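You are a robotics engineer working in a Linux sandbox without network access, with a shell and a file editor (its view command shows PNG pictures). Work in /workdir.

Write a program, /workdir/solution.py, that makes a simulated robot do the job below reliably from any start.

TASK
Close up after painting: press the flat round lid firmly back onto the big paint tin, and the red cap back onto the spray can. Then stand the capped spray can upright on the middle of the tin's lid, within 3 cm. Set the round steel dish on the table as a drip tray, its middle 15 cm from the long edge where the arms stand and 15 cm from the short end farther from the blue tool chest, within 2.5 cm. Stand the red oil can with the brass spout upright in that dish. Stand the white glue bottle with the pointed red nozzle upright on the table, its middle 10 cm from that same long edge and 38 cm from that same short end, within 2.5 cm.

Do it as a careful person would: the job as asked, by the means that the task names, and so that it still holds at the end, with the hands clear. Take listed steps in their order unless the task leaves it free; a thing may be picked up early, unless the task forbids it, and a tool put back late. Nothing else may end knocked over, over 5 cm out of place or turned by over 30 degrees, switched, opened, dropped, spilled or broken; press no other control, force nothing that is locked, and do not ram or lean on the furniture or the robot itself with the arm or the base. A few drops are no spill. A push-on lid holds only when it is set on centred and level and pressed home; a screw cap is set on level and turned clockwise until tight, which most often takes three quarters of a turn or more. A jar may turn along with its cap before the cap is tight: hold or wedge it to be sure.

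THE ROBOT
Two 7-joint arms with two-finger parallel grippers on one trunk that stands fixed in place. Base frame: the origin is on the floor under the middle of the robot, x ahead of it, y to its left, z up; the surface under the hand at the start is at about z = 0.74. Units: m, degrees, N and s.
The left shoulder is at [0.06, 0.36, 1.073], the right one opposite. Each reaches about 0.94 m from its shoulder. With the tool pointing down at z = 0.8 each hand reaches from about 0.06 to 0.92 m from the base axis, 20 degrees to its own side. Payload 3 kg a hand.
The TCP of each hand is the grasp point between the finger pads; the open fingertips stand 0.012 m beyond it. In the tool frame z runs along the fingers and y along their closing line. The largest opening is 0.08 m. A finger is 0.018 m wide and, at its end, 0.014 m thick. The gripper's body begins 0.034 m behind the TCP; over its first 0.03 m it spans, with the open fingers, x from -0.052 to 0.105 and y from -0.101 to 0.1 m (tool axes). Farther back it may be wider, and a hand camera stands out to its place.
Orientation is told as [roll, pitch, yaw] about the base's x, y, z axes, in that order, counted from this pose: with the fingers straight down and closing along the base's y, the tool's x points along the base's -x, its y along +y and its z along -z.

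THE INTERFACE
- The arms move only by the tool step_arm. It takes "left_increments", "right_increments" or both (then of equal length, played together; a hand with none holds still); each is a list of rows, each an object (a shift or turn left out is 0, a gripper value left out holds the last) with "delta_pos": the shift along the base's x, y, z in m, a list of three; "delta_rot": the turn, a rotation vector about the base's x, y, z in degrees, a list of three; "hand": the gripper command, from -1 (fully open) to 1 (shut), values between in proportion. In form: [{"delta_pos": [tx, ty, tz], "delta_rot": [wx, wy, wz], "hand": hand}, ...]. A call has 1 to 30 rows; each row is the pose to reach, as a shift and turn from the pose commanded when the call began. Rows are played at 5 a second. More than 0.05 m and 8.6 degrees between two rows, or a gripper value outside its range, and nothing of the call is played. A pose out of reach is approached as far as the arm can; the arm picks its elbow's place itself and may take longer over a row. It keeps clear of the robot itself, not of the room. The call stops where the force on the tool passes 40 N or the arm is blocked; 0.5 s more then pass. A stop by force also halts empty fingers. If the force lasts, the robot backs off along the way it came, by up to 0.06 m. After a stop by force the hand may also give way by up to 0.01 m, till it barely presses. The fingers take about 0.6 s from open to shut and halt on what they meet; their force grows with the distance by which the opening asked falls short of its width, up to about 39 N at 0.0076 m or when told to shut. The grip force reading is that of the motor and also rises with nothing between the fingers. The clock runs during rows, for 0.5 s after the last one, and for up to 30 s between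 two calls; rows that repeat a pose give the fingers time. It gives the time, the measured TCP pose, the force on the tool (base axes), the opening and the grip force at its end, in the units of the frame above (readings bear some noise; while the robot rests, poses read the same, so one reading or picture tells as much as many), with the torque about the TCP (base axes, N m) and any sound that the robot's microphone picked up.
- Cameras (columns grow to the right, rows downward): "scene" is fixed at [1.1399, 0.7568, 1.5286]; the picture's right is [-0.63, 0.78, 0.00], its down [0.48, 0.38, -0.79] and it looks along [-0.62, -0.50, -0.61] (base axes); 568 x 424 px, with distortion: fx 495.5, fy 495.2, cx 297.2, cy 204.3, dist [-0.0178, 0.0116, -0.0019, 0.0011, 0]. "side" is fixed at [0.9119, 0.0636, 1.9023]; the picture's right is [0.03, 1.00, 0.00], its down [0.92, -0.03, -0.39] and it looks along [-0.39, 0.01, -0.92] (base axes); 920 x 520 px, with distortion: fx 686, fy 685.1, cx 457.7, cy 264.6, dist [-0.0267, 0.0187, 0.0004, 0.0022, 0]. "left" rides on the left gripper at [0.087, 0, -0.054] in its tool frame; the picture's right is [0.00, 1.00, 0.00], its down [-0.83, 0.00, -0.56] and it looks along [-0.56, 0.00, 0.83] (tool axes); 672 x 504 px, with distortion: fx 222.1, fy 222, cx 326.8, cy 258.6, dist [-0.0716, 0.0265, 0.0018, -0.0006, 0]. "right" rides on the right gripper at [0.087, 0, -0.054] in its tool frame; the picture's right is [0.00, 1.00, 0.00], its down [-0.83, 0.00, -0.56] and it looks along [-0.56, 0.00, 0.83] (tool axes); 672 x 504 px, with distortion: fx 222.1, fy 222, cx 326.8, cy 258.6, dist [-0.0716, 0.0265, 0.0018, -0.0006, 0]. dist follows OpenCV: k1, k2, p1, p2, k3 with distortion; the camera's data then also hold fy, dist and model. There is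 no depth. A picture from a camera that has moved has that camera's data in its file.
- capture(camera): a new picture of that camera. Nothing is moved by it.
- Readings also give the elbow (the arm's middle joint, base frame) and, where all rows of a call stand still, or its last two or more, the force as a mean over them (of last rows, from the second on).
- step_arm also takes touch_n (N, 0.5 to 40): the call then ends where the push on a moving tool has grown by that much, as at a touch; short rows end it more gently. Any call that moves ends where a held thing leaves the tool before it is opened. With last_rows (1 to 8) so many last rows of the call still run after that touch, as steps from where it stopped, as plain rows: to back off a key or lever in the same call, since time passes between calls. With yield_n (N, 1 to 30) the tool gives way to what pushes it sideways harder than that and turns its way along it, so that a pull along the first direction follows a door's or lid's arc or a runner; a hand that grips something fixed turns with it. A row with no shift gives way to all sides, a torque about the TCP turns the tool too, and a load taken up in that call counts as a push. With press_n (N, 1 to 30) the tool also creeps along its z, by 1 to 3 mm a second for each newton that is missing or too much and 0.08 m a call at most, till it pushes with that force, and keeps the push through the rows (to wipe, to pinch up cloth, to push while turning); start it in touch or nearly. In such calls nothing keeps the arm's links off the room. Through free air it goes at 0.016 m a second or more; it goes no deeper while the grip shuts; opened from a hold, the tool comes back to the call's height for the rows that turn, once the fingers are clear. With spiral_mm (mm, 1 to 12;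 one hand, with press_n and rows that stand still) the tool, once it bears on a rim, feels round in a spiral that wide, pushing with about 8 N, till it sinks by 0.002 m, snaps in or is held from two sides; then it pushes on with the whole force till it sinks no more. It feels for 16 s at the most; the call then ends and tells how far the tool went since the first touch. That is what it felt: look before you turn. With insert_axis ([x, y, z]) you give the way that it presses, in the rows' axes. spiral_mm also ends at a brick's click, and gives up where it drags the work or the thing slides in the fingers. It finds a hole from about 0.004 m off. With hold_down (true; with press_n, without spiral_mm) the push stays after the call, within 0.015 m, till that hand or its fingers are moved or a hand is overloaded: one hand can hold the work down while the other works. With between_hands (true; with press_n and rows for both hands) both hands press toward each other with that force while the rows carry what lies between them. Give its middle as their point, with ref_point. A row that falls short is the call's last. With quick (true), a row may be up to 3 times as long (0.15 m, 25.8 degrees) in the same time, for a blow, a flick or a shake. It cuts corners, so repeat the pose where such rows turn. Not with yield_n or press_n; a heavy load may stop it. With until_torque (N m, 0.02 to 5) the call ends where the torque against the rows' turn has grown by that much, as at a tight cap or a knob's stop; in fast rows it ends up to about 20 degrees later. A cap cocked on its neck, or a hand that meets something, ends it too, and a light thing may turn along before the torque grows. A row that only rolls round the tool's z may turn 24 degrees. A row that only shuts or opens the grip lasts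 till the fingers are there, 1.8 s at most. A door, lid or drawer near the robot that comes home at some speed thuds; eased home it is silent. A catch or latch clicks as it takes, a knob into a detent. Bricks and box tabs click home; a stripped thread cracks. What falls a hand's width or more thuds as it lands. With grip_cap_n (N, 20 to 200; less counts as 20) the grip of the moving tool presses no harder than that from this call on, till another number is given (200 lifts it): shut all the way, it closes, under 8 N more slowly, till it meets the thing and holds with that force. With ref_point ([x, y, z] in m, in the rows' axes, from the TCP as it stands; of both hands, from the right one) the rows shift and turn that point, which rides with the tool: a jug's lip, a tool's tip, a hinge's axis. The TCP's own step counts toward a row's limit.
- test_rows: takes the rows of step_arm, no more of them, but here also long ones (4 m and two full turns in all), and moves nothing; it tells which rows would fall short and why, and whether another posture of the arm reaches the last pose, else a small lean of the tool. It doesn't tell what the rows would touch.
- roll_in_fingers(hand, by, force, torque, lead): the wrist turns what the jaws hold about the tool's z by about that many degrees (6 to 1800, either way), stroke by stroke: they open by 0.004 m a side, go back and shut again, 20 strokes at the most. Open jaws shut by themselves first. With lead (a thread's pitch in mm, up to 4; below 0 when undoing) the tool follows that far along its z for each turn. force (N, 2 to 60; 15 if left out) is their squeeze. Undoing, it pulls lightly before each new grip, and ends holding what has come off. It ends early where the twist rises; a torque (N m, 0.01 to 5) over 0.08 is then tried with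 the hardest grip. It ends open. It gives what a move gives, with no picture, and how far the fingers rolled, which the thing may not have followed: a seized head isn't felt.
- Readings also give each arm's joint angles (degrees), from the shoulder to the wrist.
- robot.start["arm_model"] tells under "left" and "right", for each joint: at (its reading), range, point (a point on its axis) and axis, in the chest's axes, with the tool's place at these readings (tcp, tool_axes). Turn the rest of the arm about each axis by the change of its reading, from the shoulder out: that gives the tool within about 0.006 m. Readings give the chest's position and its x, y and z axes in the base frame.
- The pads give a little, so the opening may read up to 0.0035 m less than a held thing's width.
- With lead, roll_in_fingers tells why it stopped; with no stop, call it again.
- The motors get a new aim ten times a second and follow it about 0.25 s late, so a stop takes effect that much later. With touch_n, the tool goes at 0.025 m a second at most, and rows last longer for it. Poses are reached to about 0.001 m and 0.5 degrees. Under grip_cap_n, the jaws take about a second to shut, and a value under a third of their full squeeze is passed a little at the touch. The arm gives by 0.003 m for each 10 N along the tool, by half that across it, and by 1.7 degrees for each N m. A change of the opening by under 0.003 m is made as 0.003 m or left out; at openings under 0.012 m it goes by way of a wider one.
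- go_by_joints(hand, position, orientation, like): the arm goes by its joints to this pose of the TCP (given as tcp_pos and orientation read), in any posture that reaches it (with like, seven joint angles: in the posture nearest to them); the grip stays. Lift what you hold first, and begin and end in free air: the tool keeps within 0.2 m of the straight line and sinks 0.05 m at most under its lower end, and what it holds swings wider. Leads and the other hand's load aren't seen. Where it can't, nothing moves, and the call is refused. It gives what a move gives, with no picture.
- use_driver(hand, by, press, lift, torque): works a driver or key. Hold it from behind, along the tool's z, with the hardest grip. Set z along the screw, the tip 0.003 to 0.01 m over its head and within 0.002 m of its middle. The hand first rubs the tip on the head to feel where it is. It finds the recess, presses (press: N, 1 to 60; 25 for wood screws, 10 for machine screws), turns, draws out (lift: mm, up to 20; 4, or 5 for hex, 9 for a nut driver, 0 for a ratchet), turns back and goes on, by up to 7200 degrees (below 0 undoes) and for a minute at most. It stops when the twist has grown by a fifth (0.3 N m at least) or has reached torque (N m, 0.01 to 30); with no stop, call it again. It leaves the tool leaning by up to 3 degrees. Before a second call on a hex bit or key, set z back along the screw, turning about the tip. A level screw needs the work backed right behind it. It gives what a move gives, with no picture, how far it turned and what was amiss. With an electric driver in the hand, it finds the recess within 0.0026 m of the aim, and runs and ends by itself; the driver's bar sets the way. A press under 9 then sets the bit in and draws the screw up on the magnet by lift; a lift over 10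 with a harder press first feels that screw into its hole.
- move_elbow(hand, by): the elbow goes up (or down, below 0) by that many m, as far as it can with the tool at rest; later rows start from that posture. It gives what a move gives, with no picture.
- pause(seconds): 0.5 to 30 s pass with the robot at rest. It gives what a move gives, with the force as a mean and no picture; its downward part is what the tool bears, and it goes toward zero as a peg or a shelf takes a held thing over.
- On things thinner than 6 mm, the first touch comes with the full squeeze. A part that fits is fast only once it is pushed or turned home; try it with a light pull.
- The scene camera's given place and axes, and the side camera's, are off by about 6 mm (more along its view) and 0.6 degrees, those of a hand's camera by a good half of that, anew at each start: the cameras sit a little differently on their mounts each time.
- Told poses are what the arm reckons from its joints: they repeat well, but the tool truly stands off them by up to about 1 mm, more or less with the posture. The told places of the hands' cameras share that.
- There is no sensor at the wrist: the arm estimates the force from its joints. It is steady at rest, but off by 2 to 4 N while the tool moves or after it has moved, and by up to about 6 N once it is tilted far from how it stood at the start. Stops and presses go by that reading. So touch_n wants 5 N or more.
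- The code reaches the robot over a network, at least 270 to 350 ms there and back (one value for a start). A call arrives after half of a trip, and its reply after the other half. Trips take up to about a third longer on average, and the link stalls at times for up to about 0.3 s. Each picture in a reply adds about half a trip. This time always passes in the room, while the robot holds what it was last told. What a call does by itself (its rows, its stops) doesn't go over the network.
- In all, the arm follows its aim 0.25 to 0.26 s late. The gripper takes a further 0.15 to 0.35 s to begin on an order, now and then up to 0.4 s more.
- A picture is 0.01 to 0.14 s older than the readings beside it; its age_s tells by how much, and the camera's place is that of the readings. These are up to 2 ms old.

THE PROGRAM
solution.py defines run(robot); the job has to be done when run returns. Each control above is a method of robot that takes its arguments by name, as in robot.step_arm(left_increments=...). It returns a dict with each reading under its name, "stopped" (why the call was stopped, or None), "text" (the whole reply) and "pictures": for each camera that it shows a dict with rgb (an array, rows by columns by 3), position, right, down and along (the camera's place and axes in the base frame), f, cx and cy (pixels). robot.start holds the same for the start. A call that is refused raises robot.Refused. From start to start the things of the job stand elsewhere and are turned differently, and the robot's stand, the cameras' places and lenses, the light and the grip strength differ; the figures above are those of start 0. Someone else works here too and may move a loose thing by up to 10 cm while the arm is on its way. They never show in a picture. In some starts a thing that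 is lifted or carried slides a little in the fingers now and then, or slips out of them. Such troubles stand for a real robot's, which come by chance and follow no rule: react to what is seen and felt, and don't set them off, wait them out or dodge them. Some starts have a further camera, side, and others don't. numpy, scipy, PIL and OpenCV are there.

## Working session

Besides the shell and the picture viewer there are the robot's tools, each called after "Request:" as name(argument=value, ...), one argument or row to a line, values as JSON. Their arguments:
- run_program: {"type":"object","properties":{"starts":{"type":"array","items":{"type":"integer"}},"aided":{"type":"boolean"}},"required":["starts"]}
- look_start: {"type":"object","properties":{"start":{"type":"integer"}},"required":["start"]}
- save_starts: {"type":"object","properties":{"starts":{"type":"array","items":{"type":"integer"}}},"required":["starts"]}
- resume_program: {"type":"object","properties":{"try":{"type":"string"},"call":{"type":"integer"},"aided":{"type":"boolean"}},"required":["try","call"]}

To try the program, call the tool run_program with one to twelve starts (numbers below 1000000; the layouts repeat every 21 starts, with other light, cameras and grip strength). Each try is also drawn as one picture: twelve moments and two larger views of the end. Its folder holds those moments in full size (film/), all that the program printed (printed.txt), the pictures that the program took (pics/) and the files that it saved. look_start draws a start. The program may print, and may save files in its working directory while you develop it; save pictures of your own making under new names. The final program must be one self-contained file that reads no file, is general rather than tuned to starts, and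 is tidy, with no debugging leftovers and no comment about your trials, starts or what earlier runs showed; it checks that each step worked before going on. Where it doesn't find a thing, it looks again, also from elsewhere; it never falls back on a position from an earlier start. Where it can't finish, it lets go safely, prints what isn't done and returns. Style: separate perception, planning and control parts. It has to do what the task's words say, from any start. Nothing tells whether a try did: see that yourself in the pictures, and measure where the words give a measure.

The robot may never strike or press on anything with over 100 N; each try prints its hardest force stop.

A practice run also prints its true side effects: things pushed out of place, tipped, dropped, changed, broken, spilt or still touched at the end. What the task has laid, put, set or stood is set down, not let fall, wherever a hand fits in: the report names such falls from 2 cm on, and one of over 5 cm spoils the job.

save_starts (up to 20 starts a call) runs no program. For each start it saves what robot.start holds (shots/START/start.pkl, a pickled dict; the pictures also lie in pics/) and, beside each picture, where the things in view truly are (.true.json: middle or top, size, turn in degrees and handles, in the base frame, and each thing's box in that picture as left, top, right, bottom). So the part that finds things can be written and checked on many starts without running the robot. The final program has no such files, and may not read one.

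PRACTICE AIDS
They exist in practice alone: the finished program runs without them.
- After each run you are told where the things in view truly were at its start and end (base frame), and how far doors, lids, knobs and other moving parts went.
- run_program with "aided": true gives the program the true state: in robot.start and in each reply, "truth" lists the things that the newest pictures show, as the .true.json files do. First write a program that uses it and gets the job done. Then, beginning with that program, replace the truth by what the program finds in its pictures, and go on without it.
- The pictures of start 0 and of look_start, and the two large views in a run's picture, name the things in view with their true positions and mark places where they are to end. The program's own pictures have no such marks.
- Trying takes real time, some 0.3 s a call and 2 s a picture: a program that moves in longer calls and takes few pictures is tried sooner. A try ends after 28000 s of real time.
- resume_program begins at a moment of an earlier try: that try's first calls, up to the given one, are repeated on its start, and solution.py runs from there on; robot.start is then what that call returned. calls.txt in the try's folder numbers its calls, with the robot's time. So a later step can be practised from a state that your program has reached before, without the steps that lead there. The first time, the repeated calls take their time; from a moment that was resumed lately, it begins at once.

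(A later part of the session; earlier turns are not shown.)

Request:
run_program(
  starts=[106,107,108,109,110,111,112,113,114,115,116,117],
  aided=true,
)

```text
start 106: the program ran to its end; ended at 427 s after 216 calls; force stops 0; side effects: none; picture: runs/039_start106/film.png
truly, at the start (base frame, m): paint tin middle [0.861, 0.369, 0.818], turned 1.0 degrees; spray can middle [0.489, 0.023, 0.829], turned 27.0 degrees; lid middle [0.54, 0.34, 0.742], turned -90.0 degrees; steel parts dish middle [0.641, -0.198, 0.761], turned 89.0 degrees; table front strip top [0.56, 0.17, 0.74], turned -90.0 degrees; oil can middle [0.713, 0.039, 0.833], turned 164.0 degrees; parts dish top [0.641, -0.198, 0.754], turned 89.0 degrees; glue bottle middle [0.853, 0.179, 0.827], turned -119.0 degrees; lid middle [0.55, 0.18, 0.766], turned -90.0 degrees; red test probe middle [0.791, -0.138, 0.773], turned 155.0 degrees; wall switch middle [0.787, -0.121, 0.756], turned -98.0 degrees; red test lead middle [0.82, -0.137, 0.765]
truly, at the end (base frame, m): paint tin middle [0.861, 0.369, 0.818], turned 1.0 degrees; spray can middle [0.863, 0.369, 0.99], turned 41.0 degrees; lid middle [0.861, 0.369, 0.899], turned -116.0 degrees; steel parts dish middle [0.583, -0.255, 0.761], turned 92.0 degrees; table front strip top [0.56, 0.17, 0.74], turned -90.0 degrees; oil can middle [0.609, -0.262, 0.847], turned 165.0 degrees; glue bottle middle [0.533, -0.026, 0.827], turned -151.0 degrees
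truly, parts that move: wall switch toggle turns from -26 (shut) to 26 (open) degrees: -26 at the start, -26 to -26 on the way, -26 at the end; multimeter dial turns from -60 (shut) to 60 (open) degrees: -60 at the start, -60 to -60 on the way, -60 at the end
183 Trouble: the glue left the left hand

start 107: the program ran to its end; ended at 426 s after 218 calls; force stops 1, the hardest at 40 N; side effects: none; picture: runs/039_start107/film.png
truly, at the start (base frame, m): paint tin middle [0.775, 0.408, 0.818], turned 99.0 degrees; spray can middle [0.591, 0.098, 0.829], turned -162.0 degrees; lid middle [0.54, 0.39, 0.742], turned -90.0 degrees; steel parts dish middle [0.61, -0.262, 0.761], turned 86.0 degrees; table front strip top [0.56, 0.22, 0.74], turned -90.0 degrees; oil can middle [0.513, -0.005, 0.833], turned -176.0 degrees; parts dish top [0.61, -0.262, 0.754], turned 86.0 degrees; glue bottle middle [0.788, 0.267, 0.827], turned 94.0 degrees; lid middle [0.55, 0.23, 0.766], turned -90.0 degrees
truly, at the end (base frame, m): paint tin middle [0.775, 0.408, 0.818], turned 99.0 degrees; spray can middle [0.775, 0.409, 0.988], turned -147.0 degrees; lid middle [0.774, 0.411, 0.897], turned -117.0 degrees; steel parts dish middle [0.582, -0.204, 0.761], turned 84.0 degrees; table front strip top [0.56, 0.22, 0.74], turned -90.0 degrees; oil can middle [0.608, -0.203, 0.847], turned -177.0 degrees; glue bottle middle [0.53, 0.023, 0.827], turned -26.0 degrees
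truly, parts that move: wall switch toggle turns from -26 (shut) to 26 (open) degrees: -26 at the start, -26 to -26 on the way, -26 at the end; multimeter dial turns from -60 (shut) to 60 (open) degrees: -60 at the start, -60 to -60 on the way, -60 at the end; chrome tape hook slides from 0 (shut) to 950 (open) mm: -0 at the start, -0 to -0 on the way, -0 at the end

start 108: the program ran to its end; ended at 452 s after 217 calls; force stops 0; side effects: none; picture: runs/039_start108/film.png
truly, at the start (base frame, m): paint tin middle [0.755, 0.416, 0.818], turned -157.0 degrees; spray can middle [0.597, -0.052, 0.829], turned 42.0 degrees; lid middle [0.54, 0.39, 0.742], turned -90.0 degrees; steel parts dish middle [0.635, -0.275, 0.761], turned -165.0 degrees; table front strip top [0.56, 0.22, 0.74], turned -90.0 degrees; oil can middle [0.66, 0.07, 0.833], turned 0.0 degrees; parts dish top [0.635, -0.275, 0.754], turned -165.0 degrees; glue bottle middle [0.758, 0.193, 0.827], turned -35.0 degrees; lid middle [0.55, 0.23, 0.766], turned -90.0 degrees; red test probe middle [0.791, -0.088, 0.773], turned 155.0 degrees
truly, at the end (base frame, m): paint tin middle [0.755, 0.416, 0.818], turned -157.0 degrees; spray can middle [0.756, 0.415, 0.99], turned 42.0 degrees; lid middle [0.755, 0.416, 0.899], turned -115.0 degrees; steel parts dish middle [0.582, -0.206, 0.761], turned -165.0 degrees; table front strip top [0.56, 0.22, 0.74], turned -90.0 degrees; oil can middle [0.553, -0.214, 0.847], turned 15.0 degrees; glue bottle middle [0.533, 0.023, 0.827], turned -65.0 degrees
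truly, parts that move: wall switch toggle turns from -26 (shut) to 26 (open) degrees: -26 at the start, -26 to -26 on the way, -26 at the end; multimeter dial turns from -60 (shut) to 60 (open) degrees: -60 at the start, -60 to -60 on the way, -60 at the end

start 109: the program ran to its end; ended at 392 s after 200 calls; force stops 0; side effects: none; picture: runs/039_start109/film.png
truly, at the start (base frame, m): paint tin middle [0.801, 0.343, 0.818], turned -16.0 degrees; spray can middle [0.489, 0.106, 0.829], turned -125.0 degrees; lid middle [0.54, 0.39, 0.742], turned -90.0 degrees; steel parts dish middle [0.516, -0.108, 0.761], turned 22.0 degrees; table front strip top [0.56, 0.22, 0.74], turned -90.0 degrees; oil can middle [0.66, 0.07, 0.833], turned 0.0 degrees; parts dish top [0.516, -0.108, 0.754], turned 22.0 degrees; glue bottle middle [0.769, 0.167, 0.827], turned -134.0 degrees; lid middle [0.55, 0.23, 0.766], turned -90.0 degrees; red test probe middle [0.791, -0.088, 0.773], turned 155.0 degrees; wall switch middle [0.787, -0.071, 0.756], turned -98.0 degrees; red test lead middle [0.82, -0.087, 0.765]; red lead plug middle [0.806, -0.122, 0.744], turned 146.0 degrees; black test lead middle [0.814, -0.083, 0.747]; spare lead with a bare end middle [0.856, -0.069, 0.767]
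truly, at the end (base frame, m): paint tin middle [0.801, 0.343, 0.818], turned -16.0 degrees; spray can middle [0.801, 0.343, 0.988], turned -125.0 degrees; lid middle [0.799, 0.345, 0.897], turned -127.0 degrees; steel parts dish middle [0.582, -0.206, 0.761], turned 20.0 degrees; table front strip top [0.56, 0.22, 0.74], turned -90.0 degrees; oil can middle [0.553, -0.215, 0.847], turned 15.0 degrees; glue bottle middle [0.532, 0.023, 0.827], turned -104.0 degrees
truly, parts that move: wall switch toggle turns from -26 (shut) to 26 (open) degrees: -26 at the start, -26 to -26 on the way, -26 at the end; multimeter dial turns from -60 (shut) to 60 (open) degrees: -60 at the start, -60 to -60 on the way, -60 at the end

start 110: the program ran to its end; ended at 418 s after 201 calls; force stops 0; side effects: none; picture: runs/039_start110/film.png
truly, at the start (base frame, m): paint tin middle [0.807, 0.334, 0.818], turned -74.0 degrees; spray can middle [0.43, -0.092, 0.829], turned 71.0 degrees; lid middle [0.49, 0.34, 0.742], turned -90.0 degrees; steel parts dish middle [0.605, -0.338, 0.761], turned -110.0 degrees; table front strip top [0.51, 0.17, 0.74], turned -90.0 degrees; oil can middle [0.595, -0.036, 0.833], turned -92.0 degrees; parts dish top [0.605, -0.338, 0.754], turned -110.0 degrees; glue bottle middle [0.689, 0.009, 0.827], turned 134.0 degrees; lid middle [0.5, 0.18, 0.766], turned -90.0 degrees; red test probe middle [0.741, -0.138, 0.773], turned 155.0 degrees; wall switch middle [0.737, -0.121, 0.756], turned -98.0 degrees; red test lead middle [0.77, -0.137, 0.765]; red lead plug middle [0.756, -0.172, 0.744], turned 146.0 degrees; black test lead middle [0.764, -0.133, 0.747]
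truly, at the end (base frame, m): paint tin middle [0.807, 0.334, 0.818], turned -74.0 degrees; spray can middle [0.808, 0.335, 0.988], turned 70.0 degrees; lid middle [0.806, 0.337, 0.897], turned -128.0 degrees; steel parts dish middle [0.531, -0.255, 0.761], turned -107.0 degrees; table front strip top [0.51, 0.17, 0.74], turned -90.0 degrees; oil can middle [0.556, -0.243, 0.847], turned -151.0 degrees; parts dish top [0.531, -0.255, 0.754], turned -107.0 degrees; glue bottle middle [0.481, -0.026, 0.827], turned 165.0 degrees
truly, parts that move: multimeter dial turns from -60 (shut) to 60 (open) degrees: -60 at the start, -60 to -60 on the way, -60 at the end; wall switch toggle turns from -26 (shut) to 26 (open) degrees: -26 at the start, -26 to -26 on the way, -26 at the end

start 111: the program ran to its end; ended at 417 s after 202 calls; force stops 0; side effects: none; picture: runs/039_start111/film.png
truly, at the start (base frame, m): paint tin middle [0.735, 0.397, 0.818], turned 69.0 degrees; spray can middle [0.459, 0.072, 0.829], turned -123.0 degrees; lid middle [0.49, 0.34, 0.742], turned -90.0 degrees; steel parts dish middle [0.568, -0.32, 0.761], turned -47.0 degrees; table front strip top [0.51, 0.17, 0.74], turned -90.0 degrees; oil can middle [0.483, -0.057, 0.833], turned 165.0 degrees; parts dish top [0.568, -0.32, 0.754], turned -47.0 degrees; glue bottle middle [0.893, 0.276, 0.827], turned 129.0 degrees; lid middle [0.5, 0.18, 0.766], turned -90.0 degrees
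truly, at the end (base frame, m): paint tin middle [0.735, 0.397, 0.818], turned 69.0 degrees; spray can middle [0.739, 0.403, 0.99], turned -93.0 degrees; lid middle [0.735, 0.397, 0.899], turned -116.0 degrees; steel parts dish middle [0.531, -0.257, 0.761], turned -51.0 degrees; table front strip top [0.51, 0.17, 0.74], turned -90.0 degrees; oil can middle [0.56, -0.264, 0.847], turned 166.0 degrees; parts dish top [0.531, -0.257, 0.754], turned -51.0 degrees; glue bottle middle [0.48, -0.027, 0.827], turned 54.0 degrees
truly, parts that move: multimeter dial turns from -60 (shut) to 60 (open) degrees: -60 at the start, -60 to -60 on the way, -60 at the end; wall switch toggle turns from -26 (shut) to 26 (open) degrees: -26 at the start, -26 to -26 on the way, -26 at the end; chrome tape hook slides from 0 (shut) to 950 (open) mm: -0 at the start, -0 to -0 on the way, -0 at the end; socket case lid turns from 0 (shut) to 165 (open) degrees: -0 at the start, -0 to -0 on the way, -0 at the end

start 112: the program ran to its end; ended at 494 s after 163 calls; force stops 0; side effects: none; picture: runs/039_start112/film.png
truly, at the start (base frame, m): paint tin middle [0.898, 0.3, 0.818], turned 152.0 degrees; spray can middle [0.63, -0.138, 0.829], turned -55.0 degrees; lid middle [0.59, 0.34, 0.742], turned -90.0 degrees; steel parts dish middle [0.572, -0.331, 0.761], turned 12.0 degrees; table front strip top [0.61, 0.17, 0.74], turned -90.0 degrees; oil can middle [0.71, 0.02, 0.833], turned 0.0 degrees; parts dish top [0.572, -0.331, 0.754], turned 12.0 degrees; glue bottle middle [0.772, 0.15, 0.827], turned -8.0 degrees; lid middle [0.6, 0.18, 0.766], turned -90.0 degrees
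truly, at the end (base frame, m): paint tin middle [0.898, 0.3, 0.818], turned 152.0 degrees; spray can middle [0.63, -0.138, 0.829], turned -55.0 degrees; lid middle [0.59, 0.34, 0.742], turned -90.0 degrees; steel parts dish middle [0.572, -0.331, 0.761], turned 12.0 degrees; table front strip top [0.61, 0.17, 0.74], turned -90.0 degrees; oil can middle [0.71, 0.02, 0.833], turned 0.0 degrees; parts dish top [0.572, -0.331, 0.754], turned 12.0 degrees; glue bottle middle [0.772, 0.15, 0.827], turned -8.0 degrees
truly, parts that move: wall switch toggle turns from -26 (shut) to 26 (open) degrees: -26 at the start, -26 to -26 on the way, -26 at the end; multimeter dial turns from -60 (shut) to 60 (open) degrees: -60 at the start, -60 to -60 on the way, -60 at the end
62 The can is nowhere to be seen.
76 The dish is nowhere to be seen.
81 The glue is nowhere to be seen.
93 Trouble: there is no place along the table's edge where the lid can be pinched
101 Trouble: there is no place along the table's edge where the lid can be pinched
109 Trouble: there is no place along the table's edge where the lid can be pinched
117 Trouble: there is no place along the table's edge where the lid can be pinched
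125 Trouble: there is no place along the table's edge where the lid can be pinched
133 Trouble: there is no place along the table's edge where the lid can be pinched
141 Trouble: there is no place along the table's edge where the lid can be pinched
149 Trouble: there is no place along the table's edge where the lid can be pinched
163 Not done: press the lid onto the paint tin.
163 Not done: press the cap onto the spray can.
163 Not done: stand the capped spray can on the tin's lid.
163 Not done: set the dish in its place.
163 Not done: stand the oil can in the dish.
163 Not done: stand the glue bottle in its place.

start 113: the program ran to its end; ended at 381 s after 199 calls; force stops 0; side effects: none; picture: runs/039_start113/film.png
truly, at the start (base frame, m): paint tin middle [0.811, 0.374, 0.818], turned -59.0 degrees; spray can middle [0.564, 0.124, 0.829], turned 169.0 degrees; lid middle [0.54, 0.39, 0.742], turned -90.0 degrees; steel parts dish middle [0.717, -0.289, 0.761], turned -175.0 degrees; table front strip top [0.56, 0.22, 0.74], turned -90.0 degrees; oil can middle [0.535, 0.005, 0.833], turned -164.0 degrees; parts dish top [0.717, -0.289, 0.754], turned -175.0 degrees; glue bottle middle [0.763, 0.17, 0.827], turned -21.0 degrees; lid middle [0.55, 0.23, 0.766], turned -90.0 degrees
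truly, at the end (base frame, m): paint tin middle [0.811, 0.374, 0.818], turned -59.0 degrees; spray can middle [0.812, 0.375, 0.99], turned -176.0 degrees; lid middle [0.811, 0.374, 0.899], turned -127.0 degrees; steel parts dish middle [0.583, -0.206, 0.761], turned -179.0 degrees; table front strip top [0.56, 0.22, 0.74], turned -90.0 degrees; oil can middle [0.609, -0.199, 0.847], turned -165.0 degrees; glue bottle middle [0.531, 0.024, 0.827], turned 9.0 degrees
truly, parts that move: wall switch toggle turns from -26 (shut) to 26 (open) degrees: -26 at the start, -26 to -26 on the way, -26 at the end; multimeter dial turns from -60 (shut) to 60 (open) degrees: -60 at the start, -60 to -60 on the way, -60 at the end; chrome tape hook slides from 0 (shut) to 950 (open) mm: -0 at the start, -0 to -0 on the way, -0 at the end; large diagonal pliers handle turns from 0 (shut) to 32 (open) degrees: 0 at the start, 0 to 0 on the way, 0 at the end

start 114: the program ran to its end; ended at 528 s after 253 calls; force stops 2, the hardest at 40 N; side effects: none; picture: runs/039_start114/film.png
truly, at the start (base frame, m): paint tin middle [0.871, 0.317, 0.818], turned -130.0 degrees; spray can middle [0.464, -0.045, 0.829], turned 106.0 degrees; lid middle [0.54, 0.34, 0.742], turned -90.0 degrees; steel parts dish middle [0.638, -0.332, 0.761], turned -53.0 degrees; table front strip top [0.56, 0.17, 0.74], turned -90.0 degrees; oil can middle [0.574, 0.08, 0.833], turned 8.0 degrees; parts dish top [0.638, -0.332, 0.754], turned -53.0 degrees; glue bottle middle [0.757, 0.143, 0.827], turned -145.0 degrees; red test probe middle [0.791, -0.137, 0.773], turned 155.0 degrees; wall switch middle [0.787, -0.121, 0.756], turned -98.0 degrees; red test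 lead middle [0.82, -0.136, 0.765]; red lead plug middle [0.806, -0.172, 0.744], turned 146.0 degrees; black test lead middle [0.814, -0.133, 0.747]; spare lead with a bare end middle [0.856, -0.119, 0.767]; black lead plug middle [0.87, -0.111, 0.744], turned 80.0 degrees; black test probe middle [0.896, -0.102, 0.747], turned 71.0 degrees
truly, at the end (base frame, m): paint tin middle [0.871, 0.317, 0.818], turned -130.0 degrees; spray can middle [0.873, 0.318, 0.99], turned 106.0 degrees; lid middle [0.871, 0.317, 0.899], turned -126.0 degrees; steel parts dish middle [0.582, -0.256, 0.761], turned -52.0 degrees; table front strip top [0.56, 0.17, 0.74], turned -90.0 degrees; oil can middle [0.553, -0.262, 0.847], turned 11.0 degrees; glue bottle middle [0.532, -0.027, 0.827], turned -146.0 degrees
truly, parts that move: wall switch toggle turns from -26 (shut) to 26 (open) degrees: -26 at the start, -26 to -26 on the way, -26 at the end; multimeter dial turns from -60 (shut) to 60 (open) degrees: -60 at the start, -60 to -60 on the way, -60 at the end
123 Trouble: a cap was heard to pop off
197 Trouble: the oil left the right hand

start 115: the program ran to its end; ended at 395 s after 198 calls; force stops 0; side effects: none; picture: runs/039_start115/film.png
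truly, at the start (base frame, m): paint tin middle [0.781, 0.405, 0.818], turned 110.0 degrees; spray can middle [0.632, 0.156, 0.829], turned -96.0 degrees; lid middle [0.54, 0.39, 0.742], turned -90.0 degrees; steel parts dish middle [0.654, -0.252, 0.761], turned 1.0 degrees; table front strip top [0.56, 0.22, 0.74], turned -90.0 degrees; oil can middle [0.539, -0.015, 0.833], turned 35.0 degrees; parts dish top [0.654, -0.252, 0.754], turned 1.0 degrees; glue bottle middle [0.769, 0.216, 0.827], turned 78.0 degrees; lid middle [0.55, 0.23, 0.766], turned -90.0 degrees; red test probe middle [0.791, -0.088, 0.773], turned 155.0 degrees; wall switch toggle middle [0.773, -0.064, 0.756], turned to -26.0 degrees (shut -26.0, open 26.0); wall switch middle [0.787, -0.071, 0.756], turned -98.0 degrees; red test lead middle [0.82, -0.087, 0.765]; red lead plug middle [0.806, -0.122, 0.744], turned 146.0 degrees; black test lead middle [0.814, -0.083, 0.747]
truly, at the end (base frame, m): paint tin middle [0.781, 0.405, 0.818], turned 110.0 degrees; spray can middle [0.782, 0.405, 0.99], turned -96.0 degrees; lid middle [0.781, 0.405, 0.899], turned -115.0 degrees; steel parts dish middle [0.582, -0.208, 0.761], turned 0.0 degrees; table front strip top [0.56, 0.22, 0.74], turned -90.0 degrees; oil can middle [0.555, -0.218, 0.847], turned 20.0 degrees; glue bottle middle [0.533, 0.021, 0.827], turned -12.0 degrees
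truly, parts that move: wall switch toggle turns from -26 (shut) to 26 (open) degrees: -26 at the start, -26 to -26 on the way, -26 at the end; multimeter dial turns from -60 (shut) to 60 (open) degrees: -60 at the start, -60 to -60 on the way, -60 at the end; chrome tape hook slides from 0 (shut) to 950 (open) mm: -0 at the start, -0 to -0 on the way, -0 at the end

start 116: the program ran to its end; ended at 422 s after 209 calls; force stops 0; side effects: none; picture: runs/039_start116/film.png
truly, at the start (base frame, m): paint tin middle [0.682, 0.387, 0.818], turned 73.0 degrees; spray can middle [0.53, -0.067, 0.829], turned -172.0 degrees; lid middle [0.49, 0.34, 0.742], turned -90.0 degrees; steel parts dish middle [0.468, -0.319, 0.761], turned 61.0 degrees; table front strip top [0.51, 0.17, 0.74], turned -90.0 degrees; oil can middle [0.652, 0.091, 0.833], turned -139.0 degrees; parts dish top [0.468, -0.319, 0.754], turned 61.0 degrees; glue bottle middle [0.829, 0.237, 0.827], turned 57.0 degrees; lid middle [0.5, 0.18, 0.766], turned -90.0 degrees; red test probe middle [0.741, -0.138, 0.773], turned 155.0 degrees; red test lead middle [0.77, -0.137, 0.765]; wall switch middle [0.737, -0.121, 0.756], turned -98.0 degrees; red lead plug middle [0.756, -0.172, 0.744], turned 146.0 degrees; black test lead middle [0.764, -0.133, 0.747]; spare lead with a bare end middle [0.806, -0.119, 0.767]; black lead plug middle [0.82, -0.111, 0.744], turned 80.0 degrees
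truly, at the end (base frame, m): paint tin middle [0.682, 0.387, 0.818], turned 73.0 degrees; spray can middle [0.685, 0.389, 0.99], turned -171.0 degrees; lid middle [0.682, 0.387, 0.899], turned -113.0 degrees; steel parts dish middle [0.532, -0.256, 0.761], turned 66.0 degrees; table front strip top [0.51, 0.17, 0.74], turned -90.0 degrees; oil can middle [0.556, -0.244, 0.847], turned -153.0 degrees; parts dish top [0.532, -0.256, 0.754], turned 66.0 degrees; glue bottle middle [0.481, -0.026, 0.827], turned -18.0 degrees
truly, parts that move: multimeter dial turns from -60 (shut) to 60 (open) degrees: -60 at the start, -60 to -60 on the way, -60 at the end; chrome tape hook slides from 0 (shut) to 950 (open) mm: -0 at the start, -0 to -0 on the way, -0 at the end; wall switch toggle turns from -26 (shut) to 26 (open) degrees: -26 at the start, -26 to -26 on the way, -26 at the end

start 117: the program ran to its end; ended at 449 s after 215 calls; force stops 0; side effects: none; picture: runs/039_start117/film.png
truly, at the start (base frame, m): paint tin middle [0.811, 0.315, 0.818], turned 37.0 degrees; spray can middle [0.464, -0.115, 0.829], turned -162.0 degrees; lid middle [0.54, 0.29, 0.742], turned -90.0 degrees; steel parts dish middle [0.51, -0.292, 0.761], turned 131.0 degrees; table front strip top [0.56, 0.12, 0.74], turned -90.0 degrees; oil can middle [0.604, -0.061, 0.833], turned -67.0 degrees; parts dish top [0.51, -0.292, 0.754], turned 131.0 degrees; glue bottle middle [0.73, 0.073, 0.827], turned -152.0 degrees; lid middle [0.55, 0.13, 0.766], turned -90.0 degrees; red test probe middle [0.791, -0.188, 0.773], turned 155.0 degrees; wall switch middle [0.787, -0.171, 0.756], turned -98.0 degrees; red test lead middle [0.82, -0.187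, 0.765]; black test lead middle [0.814, -0.183, 0.747]; red lead plug middle [0.806, -0.222, 0.744], turned 146.0 degrees; spare lead with a bare end middle [0.856, -0.169, 0.767]
truly, at the end (base frame, m): paint tin middle [0.811, 0.315, 0.818], turned 37.0 degrees; spray can middle [0.81, 0.316, 0.988], turned -130.0 degrees; lid middle [0.81, 0.317, 0.897], turned -125.0 degrees; steel parts dish middle [0.581, -0.306, 0.761], turned 129.0 degrees; table front strip top [0.56, 0.12, 0.74], turned -90.0 degrees; oil can middle [0.61, -0.295, 0.847], turned -157.0 degrees; parts dish top [0.581, -0.306, 0.754], turned 129.0 degrees; glue bottle middle [0.532, -0.076, 0.827], turned -152.0 degrees
truly, parts that move: multimeter dial turns from -60 (shut) to 60 (open) degrees: -60 at the start, -60 to -60 on the way, -60 at the end; wall switch toggle turns from -26 (shut) to 26 (open) degrees: -26 at the start, -26 to -26 on the way, -26 at the end
```

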